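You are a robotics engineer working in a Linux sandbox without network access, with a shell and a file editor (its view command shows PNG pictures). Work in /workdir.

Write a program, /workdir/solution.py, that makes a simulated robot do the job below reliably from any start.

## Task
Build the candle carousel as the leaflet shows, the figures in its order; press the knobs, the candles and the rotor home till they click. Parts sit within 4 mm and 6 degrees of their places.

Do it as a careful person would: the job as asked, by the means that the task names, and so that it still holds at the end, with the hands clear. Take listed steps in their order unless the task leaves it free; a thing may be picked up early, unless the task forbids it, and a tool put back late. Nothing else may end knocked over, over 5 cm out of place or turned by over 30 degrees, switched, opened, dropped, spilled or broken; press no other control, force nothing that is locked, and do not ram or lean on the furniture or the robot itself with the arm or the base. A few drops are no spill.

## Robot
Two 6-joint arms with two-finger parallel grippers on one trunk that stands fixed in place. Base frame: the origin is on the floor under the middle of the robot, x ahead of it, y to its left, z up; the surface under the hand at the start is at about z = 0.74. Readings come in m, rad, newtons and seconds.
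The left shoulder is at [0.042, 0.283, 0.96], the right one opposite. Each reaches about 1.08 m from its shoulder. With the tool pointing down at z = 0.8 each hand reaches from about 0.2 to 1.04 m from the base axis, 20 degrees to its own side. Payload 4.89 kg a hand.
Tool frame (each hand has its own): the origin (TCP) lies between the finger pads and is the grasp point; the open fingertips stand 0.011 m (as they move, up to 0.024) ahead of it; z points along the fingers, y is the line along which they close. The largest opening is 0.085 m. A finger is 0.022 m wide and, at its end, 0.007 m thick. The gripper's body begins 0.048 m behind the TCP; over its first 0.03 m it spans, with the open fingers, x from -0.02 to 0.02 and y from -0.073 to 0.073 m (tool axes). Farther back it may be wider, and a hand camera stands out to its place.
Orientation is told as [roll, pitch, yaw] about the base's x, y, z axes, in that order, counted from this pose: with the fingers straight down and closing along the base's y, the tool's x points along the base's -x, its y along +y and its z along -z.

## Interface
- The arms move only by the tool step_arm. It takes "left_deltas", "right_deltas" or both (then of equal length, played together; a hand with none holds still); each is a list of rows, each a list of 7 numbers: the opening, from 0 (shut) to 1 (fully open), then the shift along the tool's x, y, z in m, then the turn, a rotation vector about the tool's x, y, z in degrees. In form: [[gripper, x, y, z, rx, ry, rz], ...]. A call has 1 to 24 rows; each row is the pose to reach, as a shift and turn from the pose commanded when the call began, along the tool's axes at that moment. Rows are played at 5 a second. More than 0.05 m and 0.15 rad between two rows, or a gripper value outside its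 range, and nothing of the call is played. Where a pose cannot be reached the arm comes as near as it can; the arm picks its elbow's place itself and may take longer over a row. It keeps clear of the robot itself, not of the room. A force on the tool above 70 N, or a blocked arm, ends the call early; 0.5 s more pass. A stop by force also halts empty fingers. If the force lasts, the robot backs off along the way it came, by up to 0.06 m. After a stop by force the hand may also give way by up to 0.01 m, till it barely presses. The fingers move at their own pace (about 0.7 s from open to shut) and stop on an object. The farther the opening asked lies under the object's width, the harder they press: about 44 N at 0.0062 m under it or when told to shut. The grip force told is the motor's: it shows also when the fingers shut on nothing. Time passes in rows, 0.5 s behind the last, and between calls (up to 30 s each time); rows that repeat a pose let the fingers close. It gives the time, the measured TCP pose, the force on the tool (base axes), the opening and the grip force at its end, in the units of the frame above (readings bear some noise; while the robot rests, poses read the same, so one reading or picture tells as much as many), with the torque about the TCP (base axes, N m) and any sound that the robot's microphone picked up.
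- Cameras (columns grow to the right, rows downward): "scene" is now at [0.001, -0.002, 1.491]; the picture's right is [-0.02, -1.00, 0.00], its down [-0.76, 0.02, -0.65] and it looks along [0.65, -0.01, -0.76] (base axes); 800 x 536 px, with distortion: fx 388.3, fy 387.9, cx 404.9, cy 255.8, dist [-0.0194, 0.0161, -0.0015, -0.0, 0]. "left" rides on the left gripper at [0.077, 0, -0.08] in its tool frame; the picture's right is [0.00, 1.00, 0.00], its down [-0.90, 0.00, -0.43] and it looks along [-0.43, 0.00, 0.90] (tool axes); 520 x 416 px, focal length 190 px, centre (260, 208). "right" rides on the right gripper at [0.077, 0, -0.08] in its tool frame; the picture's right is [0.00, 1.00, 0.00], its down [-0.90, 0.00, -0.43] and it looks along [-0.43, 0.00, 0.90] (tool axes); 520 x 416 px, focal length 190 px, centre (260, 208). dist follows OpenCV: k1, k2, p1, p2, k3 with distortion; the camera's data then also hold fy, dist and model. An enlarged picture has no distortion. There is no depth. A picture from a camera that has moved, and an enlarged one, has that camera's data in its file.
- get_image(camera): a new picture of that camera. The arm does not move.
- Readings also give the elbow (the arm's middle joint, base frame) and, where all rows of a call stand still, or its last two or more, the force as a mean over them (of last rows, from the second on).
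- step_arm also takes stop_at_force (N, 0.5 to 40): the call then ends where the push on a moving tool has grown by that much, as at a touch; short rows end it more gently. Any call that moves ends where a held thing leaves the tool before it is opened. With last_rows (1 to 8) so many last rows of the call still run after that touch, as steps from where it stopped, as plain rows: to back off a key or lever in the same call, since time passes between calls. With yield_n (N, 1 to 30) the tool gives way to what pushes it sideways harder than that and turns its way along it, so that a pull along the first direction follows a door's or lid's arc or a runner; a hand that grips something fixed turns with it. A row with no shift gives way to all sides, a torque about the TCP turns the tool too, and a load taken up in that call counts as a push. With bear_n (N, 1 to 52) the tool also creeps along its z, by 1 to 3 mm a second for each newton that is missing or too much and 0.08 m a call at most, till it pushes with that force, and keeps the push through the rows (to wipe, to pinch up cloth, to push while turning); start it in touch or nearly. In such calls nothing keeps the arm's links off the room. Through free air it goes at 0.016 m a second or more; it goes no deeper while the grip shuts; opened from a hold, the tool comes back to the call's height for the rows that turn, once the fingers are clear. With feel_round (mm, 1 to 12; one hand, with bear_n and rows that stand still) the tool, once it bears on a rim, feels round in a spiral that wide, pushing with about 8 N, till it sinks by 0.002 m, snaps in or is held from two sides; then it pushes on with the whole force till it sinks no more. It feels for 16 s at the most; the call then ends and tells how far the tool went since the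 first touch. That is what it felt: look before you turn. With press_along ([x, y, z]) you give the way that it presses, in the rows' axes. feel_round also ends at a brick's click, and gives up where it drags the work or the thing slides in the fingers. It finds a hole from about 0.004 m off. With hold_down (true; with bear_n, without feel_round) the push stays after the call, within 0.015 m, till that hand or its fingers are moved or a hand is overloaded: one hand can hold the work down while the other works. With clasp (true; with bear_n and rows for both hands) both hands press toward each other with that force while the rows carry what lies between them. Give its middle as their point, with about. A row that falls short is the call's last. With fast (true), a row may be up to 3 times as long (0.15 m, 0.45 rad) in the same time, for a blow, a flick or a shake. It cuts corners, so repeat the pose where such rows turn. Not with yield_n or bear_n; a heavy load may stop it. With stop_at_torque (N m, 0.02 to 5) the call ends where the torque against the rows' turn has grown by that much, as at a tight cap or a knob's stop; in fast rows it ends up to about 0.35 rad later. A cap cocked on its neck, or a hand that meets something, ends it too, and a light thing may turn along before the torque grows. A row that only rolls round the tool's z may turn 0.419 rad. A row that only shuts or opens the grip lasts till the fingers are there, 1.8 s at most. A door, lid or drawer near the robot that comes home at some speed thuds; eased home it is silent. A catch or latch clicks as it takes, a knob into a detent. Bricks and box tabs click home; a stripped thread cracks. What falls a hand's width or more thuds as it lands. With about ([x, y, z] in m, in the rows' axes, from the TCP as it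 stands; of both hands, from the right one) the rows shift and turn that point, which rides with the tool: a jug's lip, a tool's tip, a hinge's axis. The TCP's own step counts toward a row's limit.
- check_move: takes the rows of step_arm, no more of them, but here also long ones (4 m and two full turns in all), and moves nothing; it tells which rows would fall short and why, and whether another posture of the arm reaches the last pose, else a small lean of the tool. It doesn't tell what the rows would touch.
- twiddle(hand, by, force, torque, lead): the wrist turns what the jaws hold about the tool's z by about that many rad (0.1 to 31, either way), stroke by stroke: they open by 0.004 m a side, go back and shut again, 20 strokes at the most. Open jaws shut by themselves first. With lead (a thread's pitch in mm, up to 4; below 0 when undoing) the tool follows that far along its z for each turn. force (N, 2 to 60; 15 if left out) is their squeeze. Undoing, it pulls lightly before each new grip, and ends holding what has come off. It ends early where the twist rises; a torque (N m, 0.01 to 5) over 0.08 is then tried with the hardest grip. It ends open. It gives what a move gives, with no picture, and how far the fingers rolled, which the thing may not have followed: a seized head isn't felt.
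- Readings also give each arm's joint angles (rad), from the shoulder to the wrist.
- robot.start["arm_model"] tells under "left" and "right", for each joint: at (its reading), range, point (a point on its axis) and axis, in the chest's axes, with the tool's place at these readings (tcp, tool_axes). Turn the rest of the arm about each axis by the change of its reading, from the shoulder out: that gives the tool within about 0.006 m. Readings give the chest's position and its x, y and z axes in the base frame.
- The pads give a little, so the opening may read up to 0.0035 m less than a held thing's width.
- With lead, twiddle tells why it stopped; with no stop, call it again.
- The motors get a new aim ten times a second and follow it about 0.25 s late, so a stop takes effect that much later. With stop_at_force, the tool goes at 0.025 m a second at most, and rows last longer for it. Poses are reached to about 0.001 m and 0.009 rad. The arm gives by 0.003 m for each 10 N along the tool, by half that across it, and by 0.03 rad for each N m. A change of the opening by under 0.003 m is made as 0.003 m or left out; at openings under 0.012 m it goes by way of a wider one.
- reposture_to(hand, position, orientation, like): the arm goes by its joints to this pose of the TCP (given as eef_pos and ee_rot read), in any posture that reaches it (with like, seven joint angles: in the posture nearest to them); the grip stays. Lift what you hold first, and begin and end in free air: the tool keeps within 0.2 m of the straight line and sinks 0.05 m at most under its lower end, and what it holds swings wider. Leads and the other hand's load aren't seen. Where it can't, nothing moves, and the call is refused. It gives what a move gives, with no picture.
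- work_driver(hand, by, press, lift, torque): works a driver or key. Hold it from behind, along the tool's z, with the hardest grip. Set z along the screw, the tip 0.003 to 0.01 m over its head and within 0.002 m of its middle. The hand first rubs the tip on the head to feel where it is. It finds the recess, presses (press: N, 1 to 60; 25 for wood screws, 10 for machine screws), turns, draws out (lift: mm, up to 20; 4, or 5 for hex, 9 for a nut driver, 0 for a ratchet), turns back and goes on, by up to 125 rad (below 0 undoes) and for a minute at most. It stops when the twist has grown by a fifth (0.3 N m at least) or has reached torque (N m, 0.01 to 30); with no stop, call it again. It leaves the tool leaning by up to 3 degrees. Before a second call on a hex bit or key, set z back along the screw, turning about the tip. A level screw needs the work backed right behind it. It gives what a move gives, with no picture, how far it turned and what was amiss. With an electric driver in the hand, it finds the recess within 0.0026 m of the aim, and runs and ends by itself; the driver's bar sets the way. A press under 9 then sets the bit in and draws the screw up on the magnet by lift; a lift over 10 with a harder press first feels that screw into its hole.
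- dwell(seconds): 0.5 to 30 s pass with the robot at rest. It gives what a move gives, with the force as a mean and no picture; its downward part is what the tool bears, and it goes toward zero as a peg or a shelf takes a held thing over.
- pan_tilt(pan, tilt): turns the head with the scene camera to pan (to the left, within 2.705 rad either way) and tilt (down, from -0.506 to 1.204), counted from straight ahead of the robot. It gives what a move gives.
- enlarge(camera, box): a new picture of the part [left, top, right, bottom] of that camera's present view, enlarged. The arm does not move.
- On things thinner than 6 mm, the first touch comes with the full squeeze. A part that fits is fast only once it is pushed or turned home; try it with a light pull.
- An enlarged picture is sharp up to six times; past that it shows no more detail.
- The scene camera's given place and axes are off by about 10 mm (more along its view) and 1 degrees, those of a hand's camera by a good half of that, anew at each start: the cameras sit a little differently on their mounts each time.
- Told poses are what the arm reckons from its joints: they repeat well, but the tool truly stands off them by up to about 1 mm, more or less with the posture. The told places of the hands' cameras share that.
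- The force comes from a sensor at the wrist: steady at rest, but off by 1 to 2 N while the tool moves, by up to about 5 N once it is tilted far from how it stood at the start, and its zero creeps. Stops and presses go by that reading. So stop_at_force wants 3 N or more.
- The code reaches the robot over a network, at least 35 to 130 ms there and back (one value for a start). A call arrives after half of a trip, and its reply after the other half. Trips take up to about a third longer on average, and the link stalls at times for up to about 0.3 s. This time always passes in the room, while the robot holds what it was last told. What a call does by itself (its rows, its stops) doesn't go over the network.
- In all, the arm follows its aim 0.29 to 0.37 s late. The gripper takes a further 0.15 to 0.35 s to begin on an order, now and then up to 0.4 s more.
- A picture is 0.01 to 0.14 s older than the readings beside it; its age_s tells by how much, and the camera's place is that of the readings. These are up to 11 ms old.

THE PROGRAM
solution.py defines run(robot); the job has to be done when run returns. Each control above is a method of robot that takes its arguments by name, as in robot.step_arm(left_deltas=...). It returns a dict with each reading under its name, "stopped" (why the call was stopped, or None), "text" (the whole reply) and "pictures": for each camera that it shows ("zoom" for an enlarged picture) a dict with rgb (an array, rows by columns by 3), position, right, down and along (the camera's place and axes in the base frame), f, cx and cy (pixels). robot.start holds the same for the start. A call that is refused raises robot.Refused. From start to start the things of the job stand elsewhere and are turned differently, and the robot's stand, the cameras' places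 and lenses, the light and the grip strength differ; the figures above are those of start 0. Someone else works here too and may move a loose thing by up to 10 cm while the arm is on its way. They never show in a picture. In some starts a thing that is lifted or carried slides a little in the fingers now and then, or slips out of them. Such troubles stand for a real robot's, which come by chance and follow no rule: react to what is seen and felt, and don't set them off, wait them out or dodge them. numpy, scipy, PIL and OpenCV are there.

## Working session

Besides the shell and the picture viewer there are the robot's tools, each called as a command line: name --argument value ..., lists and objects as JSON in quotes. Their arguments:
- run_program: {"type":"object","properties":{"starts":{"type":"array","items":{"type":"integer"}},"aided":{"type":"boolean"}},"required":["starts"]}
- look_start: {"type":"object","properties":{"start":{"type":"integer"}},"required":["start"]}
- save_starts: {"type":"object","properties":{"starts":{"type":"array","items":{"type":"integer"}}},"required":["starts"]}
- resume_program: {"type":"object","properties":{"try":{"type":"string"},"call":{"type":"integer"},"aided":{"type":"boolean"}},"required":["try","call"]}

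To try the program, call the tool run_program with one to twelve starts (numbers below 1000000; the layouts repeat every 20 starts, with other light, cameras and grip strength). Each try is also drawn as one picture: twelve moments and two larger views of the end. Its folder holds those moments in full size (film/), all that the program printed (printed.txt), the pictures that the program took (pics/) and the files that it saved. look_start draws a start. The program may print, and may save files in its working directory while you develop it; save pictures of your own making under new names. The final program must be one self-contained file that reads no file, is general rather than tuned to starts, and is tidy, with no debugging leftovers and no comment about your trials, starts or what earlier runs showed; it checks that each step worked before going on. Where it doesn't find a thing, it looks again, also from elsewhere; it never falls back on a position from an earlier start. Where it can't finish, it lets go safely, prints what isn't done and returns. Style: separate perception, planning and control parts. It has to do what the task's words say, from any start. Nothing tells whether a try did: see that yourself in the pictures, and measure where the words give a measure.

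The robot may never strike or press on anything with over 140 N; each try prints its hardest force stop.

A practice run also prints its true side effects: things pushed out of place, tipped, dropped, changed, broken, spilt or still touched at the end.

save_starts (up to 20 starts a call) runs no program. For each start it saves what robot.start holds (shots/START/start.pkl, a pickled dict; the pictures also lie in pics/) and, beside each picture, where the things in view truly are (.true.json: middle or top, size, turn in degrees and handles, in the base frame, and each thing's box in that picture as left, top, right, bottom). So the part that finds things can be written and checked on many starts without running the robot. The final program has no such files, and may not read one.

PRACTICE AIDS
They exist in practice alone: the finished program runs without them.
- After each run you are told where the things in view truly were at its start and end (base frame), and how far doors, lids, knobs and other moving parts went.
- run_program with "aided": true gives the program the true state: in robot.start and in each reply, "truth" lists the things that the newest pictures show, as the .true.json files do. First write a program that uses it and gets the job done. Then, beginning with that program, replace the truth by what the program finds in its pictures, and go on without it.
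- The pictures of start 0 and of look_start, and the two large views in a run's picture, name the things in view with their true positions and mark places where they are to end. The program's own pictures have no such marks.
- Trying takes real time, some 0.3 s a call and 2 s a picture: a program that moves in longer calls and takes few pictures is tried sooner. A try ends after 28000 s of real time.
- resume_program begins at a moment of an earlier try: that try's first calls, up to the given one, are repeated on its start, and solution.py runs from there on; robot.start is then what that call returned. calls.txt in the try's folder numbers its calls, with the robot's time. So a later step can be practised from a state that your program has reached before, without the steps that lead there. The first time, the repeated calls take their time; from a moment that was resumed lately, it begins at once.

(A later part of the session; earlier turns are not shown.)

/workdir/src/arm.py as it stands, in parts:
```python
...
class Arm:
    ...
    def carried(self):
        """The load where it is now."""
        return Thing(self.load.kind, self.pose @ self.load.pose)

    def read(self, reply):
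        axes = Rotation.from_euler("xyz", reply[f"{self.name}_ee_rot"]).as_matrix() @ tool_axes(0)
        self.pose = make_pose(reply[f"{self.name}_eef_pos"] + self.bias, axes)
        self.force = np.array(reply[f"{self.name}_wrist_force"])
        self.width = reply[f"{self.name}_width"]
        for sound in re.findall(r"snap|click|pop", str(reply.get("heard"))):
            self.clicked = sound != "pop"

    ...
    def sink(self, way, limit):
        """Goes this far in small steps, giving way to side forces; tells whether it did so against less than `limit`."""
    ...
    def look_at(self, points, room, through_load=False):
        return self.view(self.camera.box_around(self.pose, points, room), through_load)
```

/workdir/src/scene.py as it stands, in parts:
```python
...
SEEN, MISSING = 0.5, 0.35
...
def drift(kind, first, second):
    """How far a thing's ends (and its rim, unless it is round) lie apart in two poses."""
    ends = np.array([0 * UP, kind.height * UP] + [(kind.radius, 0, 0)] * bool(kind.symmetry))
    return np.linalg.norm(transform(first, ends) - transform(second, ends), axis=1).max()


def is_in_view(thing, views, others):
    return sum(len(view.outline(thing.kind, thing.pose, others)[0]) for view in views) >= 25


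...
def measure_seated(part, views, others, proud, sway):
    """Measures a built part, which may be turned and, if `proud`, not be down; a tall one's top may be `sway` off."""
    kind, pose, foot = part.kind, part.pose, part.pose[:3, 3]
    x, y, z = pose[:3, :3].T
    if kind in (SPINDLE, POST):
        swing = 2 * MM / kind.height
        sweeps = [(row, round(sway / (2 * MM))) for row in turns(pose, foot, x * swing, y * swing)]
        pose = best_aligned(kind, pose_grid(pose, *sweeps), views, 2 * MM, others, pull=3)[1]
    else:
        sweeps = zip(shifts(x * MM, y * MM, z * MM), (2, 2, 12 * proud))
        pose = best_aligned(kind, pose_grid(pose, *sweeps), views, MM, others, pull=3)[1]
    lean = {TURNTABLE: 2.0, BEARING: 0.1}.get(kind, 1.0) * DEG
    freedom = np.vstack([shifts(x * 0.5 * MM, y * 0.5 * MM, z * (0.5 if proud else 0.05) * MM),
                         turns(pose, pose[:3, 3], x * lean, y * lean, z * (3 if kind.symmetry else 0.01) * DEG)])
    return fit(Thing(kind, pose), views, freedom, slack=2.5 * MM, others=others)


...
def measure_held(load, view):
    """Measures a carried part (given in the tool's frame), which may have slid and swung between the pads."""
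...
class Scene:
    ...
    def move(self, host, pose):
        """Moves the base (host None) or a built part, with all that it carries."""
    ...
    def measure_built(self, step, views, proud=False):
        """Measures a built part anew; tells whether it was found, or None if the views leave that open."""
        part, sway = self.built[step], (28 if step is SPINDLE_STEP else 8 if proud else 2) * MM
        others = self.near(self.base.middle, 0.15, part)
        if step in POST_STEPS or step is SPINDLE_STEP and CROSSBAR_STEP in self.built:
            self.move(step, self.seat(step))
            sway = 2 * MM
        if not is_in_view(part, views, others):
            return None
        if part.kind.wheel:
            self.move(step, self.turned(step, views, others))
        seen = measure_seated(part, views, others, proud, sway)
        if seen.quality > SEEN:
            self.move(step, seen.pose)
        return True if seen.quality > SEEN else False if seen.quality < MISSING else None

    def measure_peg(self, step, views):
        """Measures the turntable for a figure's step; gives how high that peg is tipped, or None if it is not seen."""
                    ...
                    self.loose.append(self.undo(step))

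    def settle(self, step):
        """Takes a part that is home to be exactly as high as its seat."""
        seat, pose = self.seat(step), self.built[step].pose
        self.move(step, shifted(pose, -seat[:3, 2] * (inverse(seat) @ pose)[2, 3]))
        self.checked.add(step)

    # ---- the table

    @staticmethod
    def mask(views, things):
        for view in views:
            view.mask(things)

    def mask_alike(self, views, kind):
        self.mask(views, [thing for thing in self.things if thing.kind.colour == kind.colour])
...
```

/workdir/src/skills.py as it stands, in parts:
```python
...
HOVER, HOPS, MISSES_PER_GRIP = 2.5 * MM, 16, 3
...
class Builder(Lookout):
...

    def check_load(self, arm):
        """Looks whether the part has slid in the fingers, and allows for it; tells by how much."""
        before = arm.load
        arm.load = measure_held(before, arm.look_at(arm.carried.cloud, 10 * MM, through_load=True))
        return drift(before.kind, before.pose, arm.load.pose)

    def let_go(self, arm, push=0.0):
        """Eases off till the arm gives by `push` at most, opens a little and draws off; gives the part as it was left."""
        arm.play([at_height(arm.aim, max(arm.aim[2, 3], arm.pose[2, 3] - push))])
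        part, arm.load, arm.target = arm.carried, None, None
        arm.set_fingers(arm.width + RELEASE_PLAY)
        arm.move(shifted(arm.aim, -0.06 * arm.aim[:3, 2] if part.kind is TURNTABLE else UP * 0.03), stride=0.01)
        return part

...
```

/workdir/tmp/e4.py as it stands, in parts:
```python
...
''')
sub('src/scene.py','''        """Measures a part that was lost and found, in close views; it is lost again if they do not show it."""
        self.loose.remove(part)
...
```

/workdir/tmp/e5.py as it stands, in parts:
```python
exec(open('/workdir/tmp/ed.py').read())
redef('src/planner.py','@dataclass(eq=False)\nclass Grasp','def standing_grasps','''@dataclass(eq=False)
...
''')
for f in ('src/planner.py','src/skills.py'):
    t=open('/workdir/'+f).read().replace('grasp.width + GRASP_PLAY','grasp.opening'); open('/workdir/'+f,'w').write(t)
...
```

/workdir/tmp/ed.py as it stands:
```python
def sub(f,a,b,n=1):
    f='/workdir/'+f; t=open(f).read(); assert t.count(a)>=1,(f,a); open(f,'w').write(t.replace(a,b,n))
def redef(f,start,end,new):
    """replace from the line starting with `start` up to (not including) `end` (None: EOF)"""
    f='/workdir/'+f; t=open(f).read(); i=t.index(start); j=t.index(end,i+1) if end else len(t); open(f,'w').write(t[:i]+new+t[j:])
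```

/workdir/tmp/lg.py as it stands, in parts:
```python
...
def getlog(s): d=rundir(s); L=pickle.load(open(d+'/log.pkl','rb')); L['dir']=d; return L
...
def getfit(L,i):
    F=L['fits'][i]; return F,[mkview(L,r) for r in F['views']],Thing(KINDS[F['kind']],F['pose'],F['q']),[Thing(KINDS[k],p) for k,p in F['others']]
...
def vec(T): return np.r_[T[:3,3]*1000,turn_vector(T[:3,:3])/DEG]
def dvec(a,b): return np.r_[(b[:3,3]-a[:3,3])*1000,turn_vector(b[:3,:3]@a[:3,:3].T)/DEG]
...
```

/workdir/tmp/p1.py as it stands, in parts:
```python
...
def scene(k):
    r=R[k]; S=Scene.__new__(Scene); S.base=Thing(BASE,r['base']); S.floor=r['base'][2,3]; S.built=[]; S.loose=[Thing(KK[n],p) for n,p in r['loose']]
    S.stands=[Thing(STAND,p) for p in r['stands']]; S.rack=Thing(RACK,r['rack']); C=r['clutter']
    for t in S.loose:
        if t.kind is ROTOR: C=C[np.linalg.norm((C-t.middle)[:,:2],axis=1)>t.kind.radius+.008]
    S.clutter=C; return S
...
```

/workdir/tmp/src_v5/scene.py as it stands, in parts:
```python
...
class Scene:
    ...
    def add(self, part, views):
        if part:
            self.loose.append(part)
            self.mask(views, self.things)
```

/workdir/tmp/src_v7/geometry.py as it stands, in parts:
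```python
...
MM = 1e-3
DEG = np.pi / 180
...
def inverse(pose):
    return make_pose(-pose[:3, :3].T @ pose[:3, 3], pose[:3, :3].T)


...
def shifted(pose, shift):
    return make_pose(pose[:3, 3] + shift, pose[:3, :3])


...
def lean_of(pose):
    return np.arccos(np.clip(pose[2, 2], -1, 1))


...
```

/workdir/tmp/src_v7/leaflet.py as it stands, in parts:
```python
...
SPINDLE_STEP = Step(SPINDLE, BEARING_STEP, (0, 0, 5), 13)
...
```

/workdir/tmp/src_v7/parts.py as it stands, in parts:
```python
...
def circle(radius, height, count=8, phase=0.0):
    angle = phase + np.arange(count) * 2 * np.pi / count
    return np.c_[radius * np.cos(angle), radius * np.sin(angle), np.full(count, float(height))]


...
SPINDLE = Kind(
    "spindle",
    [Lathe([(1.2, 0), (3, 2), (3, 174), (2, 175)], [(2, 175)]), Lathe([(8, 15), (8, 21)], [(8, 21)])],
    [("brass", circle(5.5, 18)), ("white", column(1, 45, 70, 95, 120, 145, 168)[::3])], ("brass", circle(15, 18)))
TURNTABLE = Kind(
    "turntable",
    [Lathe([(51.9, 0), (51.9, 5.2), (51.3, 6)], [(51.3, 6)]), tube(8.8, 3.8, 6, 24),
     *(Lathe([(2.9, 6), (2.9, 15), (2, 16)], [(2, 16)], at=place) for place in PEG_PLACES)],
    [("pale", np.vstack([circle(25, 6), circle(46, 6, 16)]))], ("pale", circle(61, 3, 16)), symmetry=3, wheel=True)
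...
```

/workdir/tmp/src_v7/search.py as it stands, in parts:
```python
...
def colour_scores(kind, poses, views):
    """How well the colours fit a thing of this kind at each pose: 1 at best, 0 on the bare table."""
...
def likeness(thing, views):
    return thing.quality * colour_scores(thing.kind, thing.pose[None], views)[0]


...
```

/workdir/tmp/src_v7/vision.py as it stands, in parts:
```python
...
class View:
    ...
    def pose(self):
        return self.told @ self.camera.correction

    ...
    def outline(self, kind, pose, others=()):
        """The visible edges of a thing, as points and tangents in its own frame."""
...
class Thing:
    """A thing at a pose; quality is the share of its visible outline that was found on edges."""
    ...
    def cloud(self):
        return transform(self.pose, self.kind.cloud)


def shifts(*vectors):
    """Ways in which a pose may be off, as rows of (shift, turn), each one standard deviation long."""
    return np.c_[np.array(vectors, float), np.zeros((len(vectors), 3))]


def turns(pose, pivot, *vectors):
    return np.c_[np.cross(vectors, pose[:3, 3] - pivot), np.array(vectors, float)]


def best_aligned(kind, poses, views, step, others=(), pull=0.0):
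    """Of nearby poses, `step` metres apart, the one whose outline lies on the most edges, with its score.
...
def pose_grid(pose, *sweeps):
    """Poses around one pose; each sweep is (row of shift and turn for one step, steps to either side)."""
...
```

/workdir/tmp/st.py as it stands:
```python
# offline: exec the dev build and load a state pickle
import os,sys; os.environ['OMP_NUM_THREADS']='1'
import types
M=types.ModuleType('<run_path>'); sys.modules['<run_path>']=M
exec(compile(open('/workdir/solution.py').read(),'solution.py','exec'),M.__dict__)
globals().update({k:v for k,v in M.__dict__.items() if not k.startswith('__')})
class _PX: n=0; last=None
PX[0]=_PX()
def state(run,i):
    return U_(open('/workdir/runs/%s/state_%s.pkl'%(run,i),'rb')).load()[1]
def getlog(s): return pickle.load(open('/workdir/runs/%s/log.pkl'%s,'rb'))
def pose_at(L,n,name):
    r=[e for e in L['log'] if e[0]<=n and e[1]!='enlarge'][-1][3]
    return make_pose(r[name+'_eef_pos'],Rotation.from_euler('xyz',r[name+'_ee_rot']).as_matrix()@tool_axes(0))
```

View /workdir/tmp/a.png

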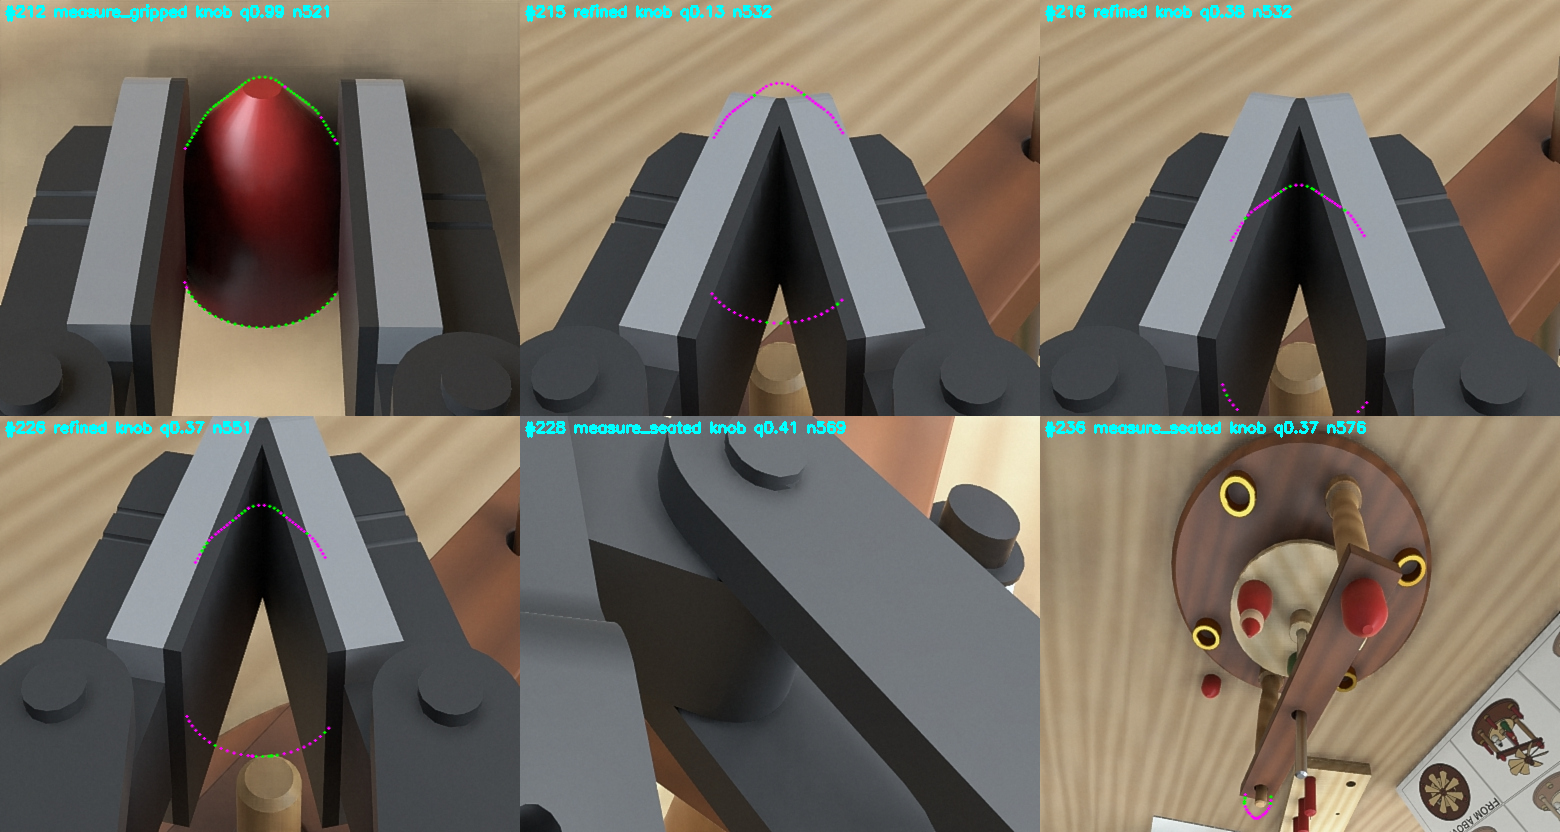

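```bash
cd /workdir; cat > tmp/a17.py <<'EOF'
exec(open('/workdir/tmp/lg.py').read().split("if __name__")[0])
from collections import defaultdict
S=defaultdict(list)
for d in sorted(glob.glob('runs/03[01]*'))+sorted(glob.glob('runs/02[5-7]*')):
    L=getlog(os.path.basename(d)); F=L['fits']
    for i,f in enumerate(F):
        if f['who']=='refined' and i+1<len(F) and F[i+1]['who']=='refined' and F[i+1]['n']==f['n']:
            S[f['kind']].append((round(max(f['q'],F[i+1]['q']),2),d[5:],i))
    # width changes while carrying
    w0=None
for k,v in S.items(): v.sort(); print(k,len(v),v[:6])
EOF
python tmp/a17.py
cat > tmp/a18.py <<'EOF'
exec(open('/workdir/tmp/lg.py').read().split("if __name__")[0])
from collections import defaultdict
S=defaultdict(list)
for d in sorted(glob.glob('runs/03[01]*'))+sorted(glob.glob('runs/027*')):
    L=getlog(os.path.basename(d)); F=L['fits']
    for i,f in enumerate(F):
        if f['who']=='measure_seated' and f['q']<.68:
            _,V,t,o=getfit(L,i)
            n=sum(len(v.outline(t.kind,t.pose,o)[0]) for v in V)
            print(d[5:],i,f['kind'],len(V),'q%.2f'%f['q'],'n',n,'col %.2f'%colour_scores(t.kind,t.pose[None],V)[0],'prior col %.2f'%colour_scores(t.kind,f['prior'][None],V)[0],dvec(f['prior'],f['pose'])[:3].round(1))
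EOF
python tmp/a18.py
```

```text
bearing 28 [(np.float64(0.53), '027_start33', 209), (np.float64(0.54), '027_start33', 272), (np.float64(0.94), '026_start29', 8), (np.float64(0.94), '027_start29', 8), (np.float64(0.94), '030_start36', 7), (np.float64(0.94), '030_start37', 7)]
spindle 29 [(np.float64(0.87), '025_start29', 41), (np.float64(0.87), '031_start52', 72), (np.float64(0.88), '031_start37', 17), (np.float64(0.9), '027_start29', 94), (np.float64(0.9), '030_start37', 17), (np.float64(0.9), '031_start50', 17)]
turntable 22 [(np.float64(0.57), '031_start34', 27), (np.float64(0.57), '031_start53', 27), (np.float64(0.61), '030_start34', 27), (np.float64(0.64), '030_start35', 27), (np.float64(0.65), '030_start37', 27), (np.float64(0.66), '025_start27', 30)]
gnome 25 [(np.float64(0.89), '031_start52', 94), (np.float64(0.9), '026_start25', 45), (np.float64(0.92), '031_start41', 480), (np.float64(0.93), '030_start35', 39), (np.float64(0.94), '027_start25', 45), (np.float64(0.94), '031_start34', 39)]
snowman 23 [(np.float64(0.84), '026_start25', 110), (np.float64(0.89), '030_start35', 80), (np.float64(0.89), '031_start41', 523), (np.float64(0.9), '031_start52', 135), (np.float64(0.9), '031_start53', 88), (np.float64(0.92), '025_start29', 109)]
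fir 88 [(np.float64(0.87), '030_start36', 122), (np.float64(0.89), '026_start28', 249), (np.float64(0.93), '030_start37', 243), (np.float64(0.93), '030_start37', 384), (np.float64(0.93), '030_start37', 390), (np.float64(0.93), '030_start37', 468)]
post 36 [(np.float64(0.76), '025_start25', 228), (np.float64(0.77), '026_start25', 223), (np.float64(0.81), '031_start52', 227), (np.float64(0.82), '027_start25', 226), (np.float64(0.82), '027_start25', 296), (np.float64(0.82), '030_start35', 169)]
crossbar 59 [(np.float64(0.68), '027_start25', 325), (np.float64(0.81), '027_start25', 309), (np.float64(0.84), '031_start52', 239), (np.float64(0.85), '031_start52', 242), (np.float64(0.86), '030_start36', 241), (np.float64(0.86), '031_start52', 245)]
knob 33 [(np.float64(0.37), '031_start50', 225), (np.float64(0.38), '031_start50', 215), (np.float64(0.86), '031_start52', 261), (np.float64(0.87), '031_start37', 211), (np.float64(0.87), '031_start52', 269), (np.float64(0.9), '030_start36', 256)]
candle 49 [(np.float64(0.88), '031_start52', 294), (np.float64(0.89), '031_start51', 239), (np.float64(0.89), '031_start52', 285), (np.float64(0.93), '031_start50', 262), (np.float64(0.94), '026_start27', 385), (np.float64(0.94), '030_start36', 360)]
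rotor 13 [(np.float64(0.89), '031_start40', 433), (np.float64(0.89), '031_start53', 274), (np.float64(0.9), '031_start34', 275), (np.float64(0.9), '031_start51', 258), (np.float64(0.9), '031_start52', 328), (np.float64(0.91), '026_start27', 406)]
030_start34 110 turntable 4 q0.61 n 730 col 0.23 prior col 0.23 [ 1.3 -0.2  0.1]
030_start34 157 turntable 4 q0.49 n 758 col 0.23 prior col 0.31 [-1.2  2.6  0.7]
030_start34 158 fir 4 q0.40 n 550 col 0.95 prior col 0.70 [-1.2  1.   8.1]
030_start34 161 turntable 5 q0.62 n 799 col 0.36 prior col 0.35 [-0.7  1.7  0.5]
030_start36 162 turntable 4 q0.54 n 800 col 0.22 prior col 0.29 [-2.6  1.8  0.9]
030_start36 163 fir 4 q0.40 n 553 col 0.93 prior col 0.78 [-0.7 -2.6  7.3]
030_start36 166 turntable 4 q0.57 n 604 col 0.32 prior col 0.29 [ 1.1 -0.3 -0.3]
030_start38 85 turntable 4 q0.60 n 934 col 0.60 prior col 0.53 [ 1.6 -1.   0.3]
030_start39 75 turntable 4 q0.66 n 973 col 0.53 prior col 0.43 [1.4 1.3 0.3]
031_start34 120 turntable 4 q0.67 n 915 col 0.33 prior col 0.31 [ 0.  -0.3  0. ]
031_start37 120 turntable 4 q0.64 n 772 col 0.36 prior col 0.33 [-0.4  0.1 -0.1]
031_start40 114 turntable 4 q0.63 n 688 col 0.28 prior col 0.26 [ 0.6  0.7 -0. ]
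031_start41 667 spindle 3 q0.64 n 113 col -0.00 prior col -0.00 [ 0.1 -0.5 -0. ]
031_start50 224 post 4 q0.67 n 110 col -0.03 prior col -0.09 [ 0.1 -0.  -0. ]
031_start50 228 knob 4 q0.41 n 63 col 0.00 prior col 0.00 [ -0.7  -4.2 -13. ]
031_start50 236 knob 4 q0.37 n 102 col -0.00 prior col 0.00 [-0.9 -4.  -8.9]
031_start50 239 knob 4 q0.29 n 170 col -0.02 prior col -0.04 [ -2.9  -0.9 -11.7]
031_start50 247 knob 4 q0.35 n 94 col 0.00 prior col 0.00 [ -0.9  -3.6 -10.2]
031_start50 301 knob 4 q0.44 n 54 col 0.00 prior col 0.00 [ -0.5  -3.3 -10.5]
031_start52 211 turntable 4 q0.63 n 698 col 0.25 prior col 0.25 [-0.5  0.1 -0. ]
031_start52 221 post 4 q0.64 n 970 col 0.60 prior col 0.61 [ 0.1  0.3 -0.6]
031_start52 252 spindle 4 q0.56 n 144 col -0.01 prior col -0.01 [-0.1  0.1 -0. ]
031_start53 161 turntable 4 q0.67 n 758 col 0.26 prior col 0.24 [0.5 1.1 0.1]
031_start53 277 spindle 4 q0.65 n 32 col 0.00 prior col 0.00 [-0.1 -0.3  0. ]
027_start29 409 spindle 4 q0.38 n 110 col 0.09 prior col -0.02 [-0.   0.5 -0. ]
027_start29 410 turntable 4 q0.28 n 1131 col 0.16 prior col 0.15 [-0.4 -0.4 -0. ]
027_start29 412 spindle 4 q0.34 n 236 col 0.06 prior col -0.01 [0.3 0.3 0.2]
027_start33 86 spindle 4 q0.36 n 219 col 0.05 prior col 0.04 [ 0.1 -0.1  1.2]
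027_start33 89 spindle 4 q0.29 n 346 col -0.08 prior col -0.04 [-0.1  0.7 -0.5]
027_start33 107 spindle 4 q0.36 n 210 col 0.05 prior col 0.04 [-0.   0.1 -0.7]
027_start33 110 spindle 4 q0.29 n 391 col -0.05 prior col -0.01 [-0.8 -0.  -0.8]
027_start33 212 bearing 4 q0.45 n 187 col 0.70 prior col 0.70 [-1.  -0.4 -0. ]
027_start33 214 bearing 4 q0.37 n 140 col 0.16 prior col 0.52 [ 1.1 -2.5 -8.8]
027_start33 218 bearing 4 q0.34 n 205 col 0.82 prior col 0.51 [-1.   1.7  5.1]
027_start33 275 bearing 4 q0.24 n 485 col 0.59 prior col 0.41 [-2.9 -0.2  7. ]
027_start33 277 bearing 4 q0.47 n 82 col -0.09 prior col 0.53 [ -0.1  -0.4 -10.2]
027_start33 281 bearing 4 q0.48 n 75 col -0.10 prior col 0.54 [ -0.4  -0.5 -10.4]
027_start33 299 bearing 4 q0.33 n 318 col -0.16 prior col -0.11 [ 1.   2.3 -0. ]
```

```bash
cd /workdir; python tmp/lg.py 030_start34 157:02 158:13 161:1 162:1
```

```text
(no output)
```

View /workdir/tmp/a.png

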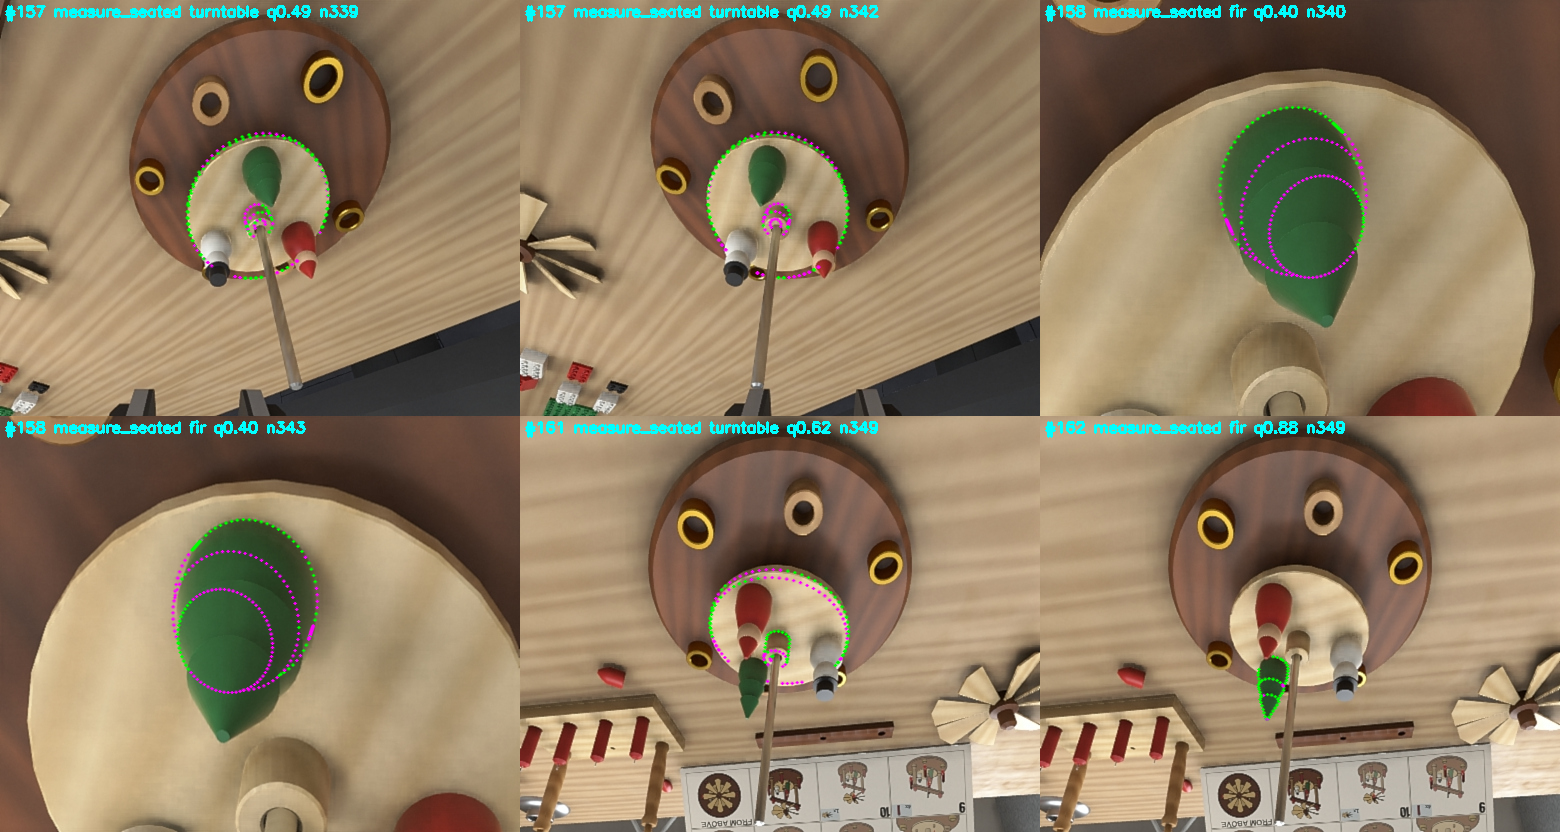

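```bash
cd /workdir; cat > tmp/e1.py <<'EOF'
exec(open('tmp/ed.py').read())
sub('src/scene.py','''    else:
        sweeps = zip(shifts(x * MM, y * MM, z * MM), (2, 2, 12 * proud))
''','''    elif kind is TURNTABLE and not proud:
        sweeps = zip(np.vstack([shifts(x * MM, y * MM), turns(pose, foot, x * 1.3 * DEG, y * 1.3 * DEG)]), (1, 1, 6, 6))
        pose = best_aligned(kind, pose_grid(pose, *sweeps), views, MM, others, pull=3)[1]
    else:
        sweeps = zip(shifts(x * MM, y * MM, z * MM), (2, 2, 12 * proud))
''')
EOF
python tmp/e1.py
cat > tmp/a19.py <<'EOF'
exec(open('/workdir/tmp/lg.py').read().split("if __name__")[0])
out=[]
for d in sorted(glob.glob('runs/03[01]*'))[int(sys.argv[1])::2]:
    L=getlog(os.path.basename(d)); F=L['fits']
    for i,f in enumerate(F):
        if f['who']=='measure_seated' and f['kind']=='turntable' and (f['q']<.75 or i%5==0):
            _,V,t,o=getfit(L,i); t0=time.time()
            r=measure_seated(Thing(TURNTABLE,f['prior']),V,o,False,2*MM)
            sp=[x for x in o if x.kind is SPINDLE][0]
            print(d[5:],i,len(V),'q%.2f -> %.2f'%(f['q'],r.quality),dvec(f['pose'],r.pose).round(1),'on spindle',vec(inverse(sp.pose)@r.pose)[:3].round(1),'%.1f'%(lean_of(inverse(sp.pose)@r.pose)/DEG),'%.1fs'%(time.time()-t0))
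EOF
(python tmp/a19.py 0 > tmp/o1.txt & python tmp/a19.py 1 > tmp/o2.txt; wait); cat tmp/o1.txt tmp/o2.txt
```

```text
030_start34 110 4 q0.61 -> 0.68 [ 0.   0.2 -0.  -0.4  0.6  7.3] on spindle [ 0.1 -0.4 22.3] 1.2 0.4s
030_start34 157 4 q0.49 -> 0.78 [ 0.6 -0.6 -0.2 -7.6 -7.4  0.2] on spindle [ 0.9  0.9 22.4] 1.6 0.3s
030_start34 161 5 q0.62 -> 0.84 [ 0.1 -0.  -0.1 -3.1 -4.2 -0.2] on spindle [ 0.6  0.8 22.3] 0.5 0.3s
030_start34 260 5 q0.82 -> 0.82 [ 0.  0. -0. -0.  0. -0.] on spindle [-0.8  0.4 22. ] 0.4 0.3s
030_start36 80 4 q0.83 -> 0.82 [-0. -0. -0. -0.  0. -0.] on spindle [-0.7 -0.  22. ] 0.8 0.4s
030_start36 113 4 q0.74 -> 0.74 [-0.  -0.1  0.  -0.1  0.2 -0. ] on spindle [ 0.8 -0.2 22.3] 2.7 0.3s
030_start36 121 4 q0.68 -> 0.70 [ 0.  -0.   0.   0.2 -0.1 -2.3] on spindle [-0.2 -0.  22.4] 0.8 0.4s
030_start36 162 4 q0.54 -> 0.77 [ 0.7 -0.5 -0.2 -5.6 -8.8 -0.4] on spindle [ 0.8  1.2 21.9] 1.5 0.3s
030_start36 166 4 q0.57 -> 0.89 [ 0.3 -0.5 -0.1 -3.3 -7.5  0.3] on spindle [ 0.4  0.5 21.7] 0.3 0.3s
030_start36 310 4 q0.90 -> 0.90 [ 0.  0. -0. -0.  0. -0.] on spindle [-0.   0.3 22. ] 0.6 0.3s
030_start38 85 4 q0.60 -> 0.75 [-0.4 -0.1 -0.1  0.8  0.7 -4. ] on spindle [ 0.2 -0.5 21.9] 1.3 0.3s
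030_start38 134 4 q0.72 -> 0.78 [-0.1  0.1 -0.   0.1 -0.1 -1.4] on spindle [ 0.3 -0.6 22.3] 1.0 0.3s
031_start34 120 4 q0.67 -> 0.73 [-0.1  0.1 -0.   0.3 -0.  -3.5] on spindle [ 0.5 -0.5 22.1] 1.5 0.3s
031_start40 114 4 q0.63 -> 0.75 [-0.   0.3 -0.  -0.   0.1  4.9] on spindle [ 0.5 -0.1 22.7] 0.3 0.3s
031_start40 305 4 q0.85 -> 0.85 [ 0.  0.  0. -0.  0.  0.] on spindle [ 0.1 -0.6 22. ] 0.9 0.3s
031_start40 440 4 q0.84 -> 0.84 [ 0.   0.  -0.   0.1 -0.  -0. ] on spindle [ 0.6  0.2 22. ] 1.4 0.2s
031_start50 114 4 q0.69 -> 0.68 [ 0.   0.1 -0.   0.2 -0.3 -2.1] on spindle [ 1.1 -0.6 22.2] 0.8 0.3s
031_start50 155 4 q0.76 -> 0.77 [ 0. -0.  0. -0. -0.  0.] on spindle [ 0.5 -0.3 21.9] 1.4 0.3s
031_start52 126 4 q0.72 -> 0.73 [-0.  0. -0.  0.  0.  0.] on spindle [ 0.4  0.9 22. ] 2.6 0.3s
031_start52 176 4 q0.68 -> 0.69 [ 0. -0. -0.  0. -0.  0.] on spindle [ 0.1  0.4 22.3] 0.2 0.3s
031_start52 211 4 q0.63 -> 0.63 [ 0.   0.   0.  -0.1  0.  -0. ] on spindle [-0.3  0.2 22.3] 1.3 0.3s
030_start35 110 4 q0.68 -> 0.69 [-0.   0.1 -0.   0.   0.1  0.9] on spindle [ 0.1  0.4 22.3] 0.5 0.4s
030_start37 120 4 q0.78 -> 0.79 [-0.1  0.  -0.   0.1  0.1  0. ] on spindle [ 0.1  0.2 22.1] 1.5 0.3s
030_start37 160 4 q0.87 -> 0.87 [-0.  0.  0.  0.  0. -0.] on spindle [-0.3 -0.2 22.1] 0.9 0.3s
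030_start37 355 4 q0.86 -> 0.86 [-0.  0.  0. -0.  0. -0.] on spindle [-0.2 -0.3 22. ] 0.8 0.3s
030_start39 75 4 q0.66 -> 0.79 [-0.9 -0.3 -0.2 -1.   2.1  0.5] on spindle [-0.1 -0.4 22.1] 0.4 0.4s
030_start39 116 4 q0.70 -> 0.69 [ 0.  -0.   0.  -0.   0.1  1. ] on spindle [ 0.1 -0.4 21.9] 1.4 0.3s
031_start37 87 4 q0.73 -> 0.73 [ 0.  -0.1 -0.  -0.1 -0.   0. ] on spindle [ 0.7  0.2 21.9] 0.9 0.4s
031_start37 120 4 q0.64 -> 0.63 [-0.2  0.1 -0.   0.6  0.3 -3.4] on spindle [ 0.8  1.1 22.6] 1.4 0.3s
031_start37 128 4 q0.74 -> 0.75 [-0.1  0.1 -0.   0.1  0.3 -0. ] on spindle [-0.1 -0.4 22.7] 0.8 0.3s
031_start41 555 4 q0.71 -> 0.71 [-0.   0.1  0.   0.1 -0.1  0. ] on spindle [ 1.1 -0.4 22. ] 0.4 0.3s
031_start41 582 4 q0.74 -> 0.74 [-0.1  0.1 -0.   0.1  0.2 -0. ] on spindle [ 0.3 -0.3 22. ] 1.0 0.4s
031_start41 615 4 q0.74 -> 0.75 [-0.  0. -0. -0.  0.  0.] on spindle [-0.  -0.6 22.3] 0.9 0.3s
031_start41 675 3 q0.88 -> 0.88 [ 0.   0.  -0.   0.1 -0.1 -0. ] on spindle [ 0.  -0.3 22. ] 0.7 0.2s
031_start51 112 4 q0.72 -> 0.72 [-0.   0.1  0.   0.   0.   0.1] on spindle [ 0.5 -0.2 22.2] 0.8 0.3s
031_start51 120 4 q0.79 -> 0.79 [-0.  0. -0.  0.  0.  0.] on spindle [ 0.  -0.5 22.2] 0.7 0.4s
031_start53 31 4 q0.75 -> 0.73 [-0.1 -0.3 -0.3  0.   0.  -0. ] on spindle [-0.6 -0.3 21.8] 0.8 0.4s
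031_start53 126 4 q0.73 -> 0.74 [-0.   0.1 -0.   0.2  0.1  0. ] on spindle [-0.2 -0.3 22.2] 1.5 0.4s
031_start53 161 4 q0.67 -> 0.69 [ 0.2 -0.4 -0.  -1.  -0.2  0.2] on spindle [-1.1 -0.9 23.1] 0.5 0.3s
```

```bash
cd /workdir; cat > tmp/e1.py <<'EOF'
exec(open('tmp/ed.py').read())
sub('src/scene.py','''        sweeps = zip(shifts(x * MM, y * MM, z * MM), (2, 2, 12 * proud))
        pose = best_aligned(kind, pose_grid(pose, *sweeps), views, MM, others, pull=3)[1]
''','''        sweeps = zip(shifts(x * MM, y * MM, z * MM), (2, 2, 8 * proud))
        pose = best_aligned(kind, pose_grid(shifted(pose, z * 5 * MM * proud), *sweeps), views, MM, others, pull=3)[1]
''')
sub('src/scene.py','''        if not is_in_view(part, views, others):
            return None
        if part.kind.wheel:
''','''        elif step is not SPINDLE_STEP:
            self.sink(step)
        if not is_in_view(part, views, others):
            return None
        if part.kind.wheel:
''')
sub('src/scene.py','''            self.move(step, seen.pose)
        return True if seen.quality > SEEN else False if seen.quality < MISSING else None
''','''            self.move(step, seen.pose)
            return True
        return None if seen.quality > MISSING and (step in self.checked or likeness(seen, views) > 0.05) else False
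''')
redef('src/scene.py','    def settle(self, step):','    # ---- the table','''    def sink(self, step):
        """Takes a part to be exactly as high as its seat."""
        seat, pose = self.seat(step), self.built[step].pose
        self.move(step, shifted(pose, -seat[:3, 2] * (inverse(seat) @ pose)[2, 3]))

    def settle(self, step):
        """Notes that a part has been seen to be home."""
        self.sink(step)
        self.checked.add(step)

''')
redef('src/skills.py','    def check_load(self, arm):','    def let_go','''    def check_load(self, arm):
        """Looks whether the part has slid in the fingers, and allows for it; tells by how much.

        If it has slid out of sight, it will be set down and taken anew.
        """
        before, seen = arm.load, measure_held(arm.load, arm.look_at(arm.carried.cloud, 10 * MM, through_load=True))
        if seen.quality < 0.45:
            arm.misses = MISSES_PER_GRIP
            return np.inf
        arm.load = seen
        return drift(before.kind, before.pose, seen.pose)

''')
EOF
python tmp/e1.py; grep -n "CONFIRM\|Trouble\| plan \|built \|UNDO\|NOT HOME\|WANTED\|thud" runs/031_start41/full.txt | cut -c1-170
```

```text
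4:[57]  plan bearing left pick 105/-0/0 place 108/-0/0 cost 2.9 
6:Trouble: the bearing is not where it was.
35:[123]   CONFIRM fir 3 [ 410. -140.  764.] lean 0 q0.60 -> [([408.0, -140.0, 767.0], 0, 0.86)]
39:[131]   CONFIRM snowman 3 [ 550. -279.  767.] lean 8 q0.64 -> [([549.0, -278.0, 764.0], 0, 0.59)]
42:[131]  plan bearing left pick -75/-0/0 place -73/0/-0 cost 1.3 
44:Trouble: the bearing is not where it was.
77:[198]   CONFIRM fir 3 [ 410. -140.  764.] lean 4 q0.60 -> [([408.0, -140.0, 767.0], 0, 0.91)]
81:[206]   CONFIRM snowman 3 [ 547. -279.  764.] lean 4 q0.63 -> [([549.0, -278.0, 765.0], 0, 0.69)]
84:[206]  plan bearing left pick -105/-0/0 place -103/0/-0 cost 1.6 
86:Trouble: the bearing is not where it was.
123:[273]   CONFIRM fir 3 [ 410. -140.  763.] lean 0 q0.58 -> [([408.0, -140.0, 767.0], 0, 0.88)]
135:[281]   CONFIRM bearing 3 [644. 705. 753.] lean 24 q0.67 -> []
136:[281]  recovered; loose: WANTED ['bearing']
138:Trouble: no bearing was found.
188:[342]   CONFIRM fir 3 [ 410. -140.  763.] lean 5 q0.57 -> [([408.0, -140.0, 767.0], 0, 0.91)]
192:[350]   CONFIRM snowman 3 [ 546. -279.  765.] lean 5 q0.63 -> [([549.0, -278.0, 765.0], 0, 0.69)]
205:[359]   CONFIRM bearing 3 [644. 705. 753.] lean 18 q0.71 -> []
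206:[359]  recovered; loose: WANTED ['bearing']
208:Trouble: no bearing was found.
261:[420]   CONFIRM fir 3 [ 410. -140.  764.] lean 0 q0.61 -> [([408.0, -140.0, 767.0], 0, 0.93)]
265:[428]   CONFIRM snowman 3 [ 547. -278.  764.] lean 4 q0.64 -> [([549.0, -278.0, 764.0], 0, 0.65)]
278:[437]   CONFIRM bearing 3 [707. 565. 755.] lean 112 q0.71 -> []
279:[437]  recovered; loose: WANTED ['bearing']
281:Trouble: no bearing was found.
345:[501]   CONFIRM gnome 4 [ 544. -178.  766.] lean 4 q0.65 -> [([545.0, -178.0, 767.0], 0, 0.79)]
349:[508]   CONFIRM fir 3 [ 411. -140.  764.] lean 0 q0.61 -> [([408.0, -140.0, 767.0], 0, 0.88)]
353:[516]   CONFIRM snowman 3 [ 546. -280.  765.] lean 5 q0.64 -> [([549.0, -278.0, 764.0], 0, 0.66)]
365:[525]   CONFIRM bearing 3 [704. 605. 757.] lean 115 q0.78 -> []
366:[525]  recovered; loose: WANTED ['bearing']
368:Trouble: no bearing was found.
419:[586]   CONFIRM fir 3 [ 410. -140.  764.] lean 6 q0.60 -> [([408.0, -140.0, 767.0], 0, 0.94)]
423:[594]   CONFIRM snowman 3 [ 547. -279.  765.] lean 3 q0.63 -> [([549.0, -278.0, 765.0], 0, 0.72)]
435:[603]   CONFIRM bearing 3 [706. 566. 750.] lean 33 q0.69 -> []
436:[603]  recovered; loose: WANTED ['bearing']
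438:Trouble: no bearing was found.
476:[665]   CONFIRM fir 3 [840. 722. 826.] lean 107 q0.77 -> []
490:[671]   CONFIRM bearing 2 [ 649. -296.  750.] lean 11 q0.78 -> [([651.0, -297.0, 749.0], 0, 0.91)]
491:[671]  recovered; loose: WANTED ['fir']
493:[671]  plan bearing left pick -72/15/0 place -73/15/-0 cost 4.1 
507:[708]  built bearing [-0.5  0.3  0. ] lean 0.1
509:[708]  plan spindle left pick 92/-0/0 place 92/-0/0 cost 0.2 
524:[745]  built spindle [-0.5 -0.2  0. ] lean 0.2
526:[745]  plan turntable left pick -111/42/0 place -133/42/0 cost 0.9 
543:[789]  built turntable [ 0.5 -0.8  0. ] lean 3.5
545:[789]  plan gnome right pick 28/35/0 place 33/32/-2 cost 1.6 
616:[848]  built gnome [ 1.   0.4 -0. ] lean 5.3
618:[848]  plan snowman left pick -84/35/0 place -88/32/4 cost 1.9 
685:[906]  built snowman [ 0.2  0.4 -0. ] lean 5.0
687:Trouble: no fir was found.
707:[962]   CONFIRM fir 3 [ 411. -140.  766.] lean 0 q0.75 -> [([408.0, -140.0, 767.0], 0, 0.94)]
710:[962]  plan fir right pick 145/35/0 place 152/30/0 cost 0.9 
777:[1018]  built fir [0.3 0.2 0. ] lean 4.1
779:[1018]  plan post left pick -103/15/0 place -103/15/-0 cost 0.7 
793:[1058]  built post [ 0.  -0.1  0. ] lean 0.1
795:[1058]  plan post left pick -13/-0/0 place -13/-0/-0 cost 0.3 
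809:[1092]  built post [ 0.3 -0.1  0. ] lean 0.8
811:[1092]  plan crossbar left pick -109/-0/0 place -58/0/-0 cost 0.5 
843:[1139]  built crossbar [ 0.6 -0.4  0. ] lean 0.2
845:Trouble: there is no way to get at the knob.
854:Trouble: there is no way to get at the knob.
863:[1234]  plan knob right pick 80/-10/-15 place 75/-10/0 cost 105.7 STAGING
865:Trouble: there is no way to get at the knob.
874:Trouble: there is no way to get at the knob.
883:Trouble: there is no way to get at the knob.
892:Trouble: there is no way to get at the knob.
```

View /workdir/runs/031_start41/film.png

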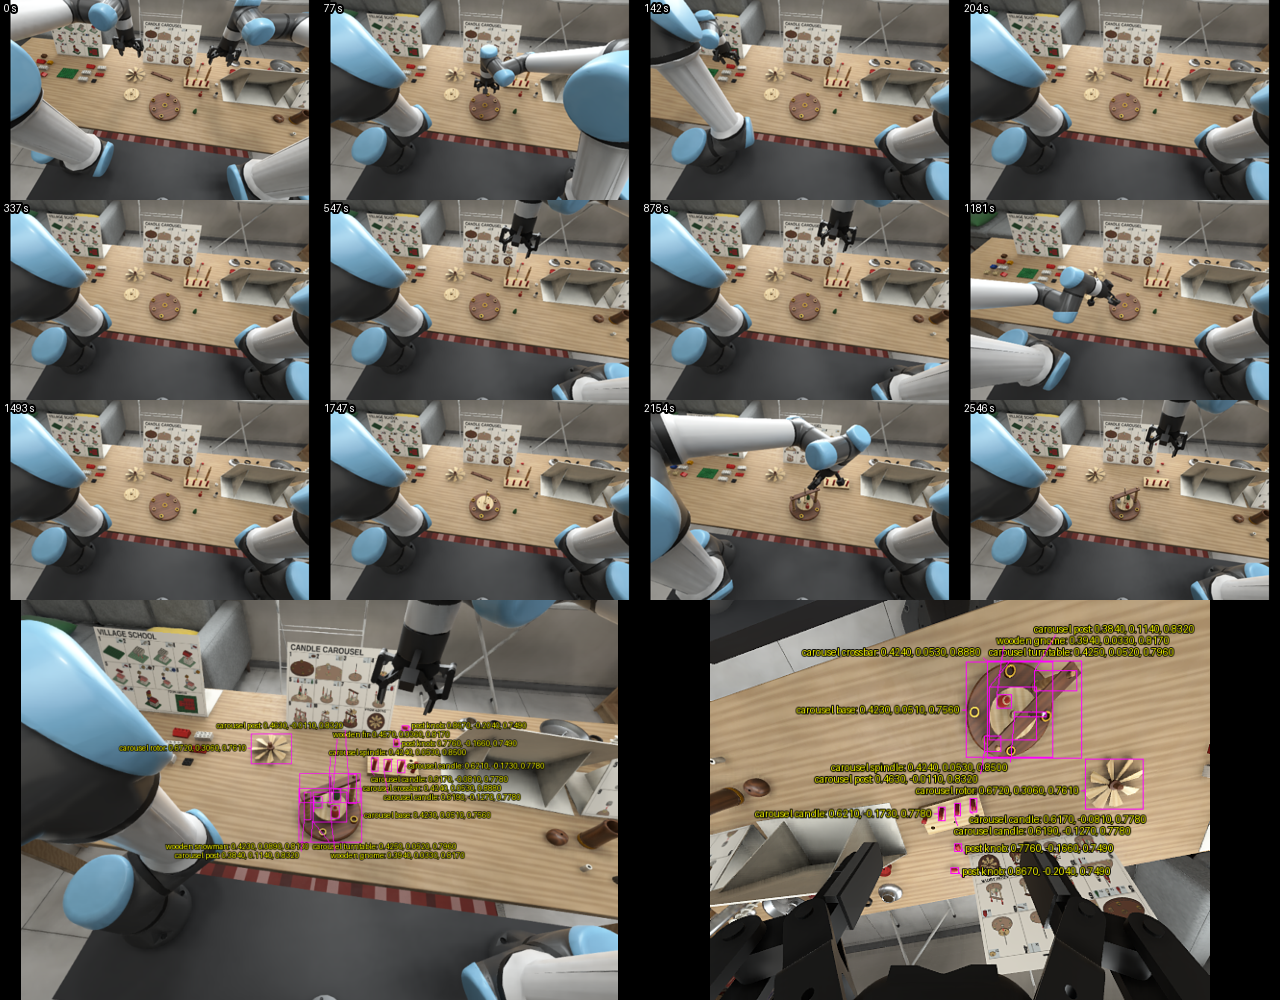

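```bash
cd /workdir; ./mk "DEV['keys']=('Trouble','Error','NOT','END','TOP','WANTED','Not done'); DEV['maxrec']=14"; cat tmp/dr.py; cat > tmp/map.py <<'EOF'
def drawmap(s,marks=(),f='tmp/a.png',x0=1150,y0=750,sc=.8):
    img=np.full((int(1000*sc),int(1500*sc),3),255,np.uint8)
    def P(p): return (int((y0-p[1]*1000)*sc),int((x0-p[0]*1000)*sc))
    for p in s.places: cv2.circle(img,P(p),1,(200,200,200),-1)
    for p in s.clutter[np.argsort(s.clutter[:,2])]:
        h=min(1,(p[2]-.74)/.3); cv2.circle(img,P(p),2,(0,int(200*(1-h)),int(255*h)),-1)
    for t in s.things:
        for p in t.cloud[::2]:
            h=min(1,(p[2]-.74)/.3); cv2.circle(img,P(p),1,(int(255*(1-h)),0,int(255*h)),-1)
        cv2.putText(img,'%s %.2f'%(t.kind.name[:5],t.quality),P(t.middle),0,.4,(0,0,0),1)
    for p in marks: cv2.circle(img,P(p),8,(0,160,0),2)
    cv2.imwrite(f,img)
EOF
cat > tmp/a14.py <<'EOF'
exec(open('tmp/dr.py').read()); exec(open('tmp/map.py').read())
drawmap(state('031_start41',0).scene,f='tmp/b.png'); drawmap(state('031_start41',9).scene)
cv2.imwrite('tmp/a.png',np.vstack([cv2.imread('tmp/b.png'),cv2.imread('tmp/a.png')]))
EOF
python tmp/a14.py; head -5 runs/031_start41/full.txt
```

```text
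2841 lines
# drop dataset: samples() -> (run, stock index, kind, place, truth things)
exec(open('/workdir/tmp/st.py').read())
import re as _re
NAMES={'spindle bearing':'bearing','carousel spindle':'spindle','carousel turntable':'turntable','wooden fir':'fir','wooden snowman':'snowman','wooden gnome':'gnome','carousel post':'post','carousel crossbar':'crossbar','post knob':'knob','carousel rotor':'rotor','carousel candle':'candle'}
def truth_upto(L,lo,hi):
    best=[]
    for e in L['log']:
        if lo<=e[0]<=hi and e[3].get('truth'):
            T=e[3]['truth']; T=T['things'] if isinstance(T,dict) else T
            for t in T:
                if not any(b['name']==t['name'] and np.linalg.norm(np.subtract(b['centre'],t['centre']))<.008 for b in best): best.append(t)
    return best
def mkview(L,r,cams):
    key=r['mount'].tobytes()
    if key not in cams:
        cam=cams[key]=Camera.__new__(Camera); cam.mount=r['mount']; cam.correction=r['corr'].copy(); cam.table_tone=r['tone']
    v=View(dict(r['pic'],n=r['n'],rgb=cv2.imdecode(L['pics'][r['n']],1)[...,::-1].copy()),cams[key],r['opening'],r['load'] and Thing(KINDS[r['load'][0]],r['load'][1])); v.n=r['n']; return v
def stock(run,L,k):
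    n,(s,recs)=U_(open('/workdir/runs/%s/stock_%d.pkl'%(run,k),'rb')).load(); cams={}
    return n,s,[mkview(L,r,cams) for r in recs]
[43]   cal 4 q0.97 [-2.   1.1  0.5 -0.  -0.  -0.6] [ 5.1 -0.4  2.9  0.8  0.2  0.5]
[57]   cal 5 q0.96 [ 2.3 -0.5 -0.3  0.  -0.   0.8] [ 1.9  0.1 -5.3 -0.2  0.8  0.1]
[57] STEP 0 bearing 
[57]  plan bearing left pick 105/-0/0 place 108/-0/0 cost 2.9 
[62]   fit#2 measure_resting bearing q0.27 [ 0.  -0.1  0.2 -0.   0.   0. ]
```

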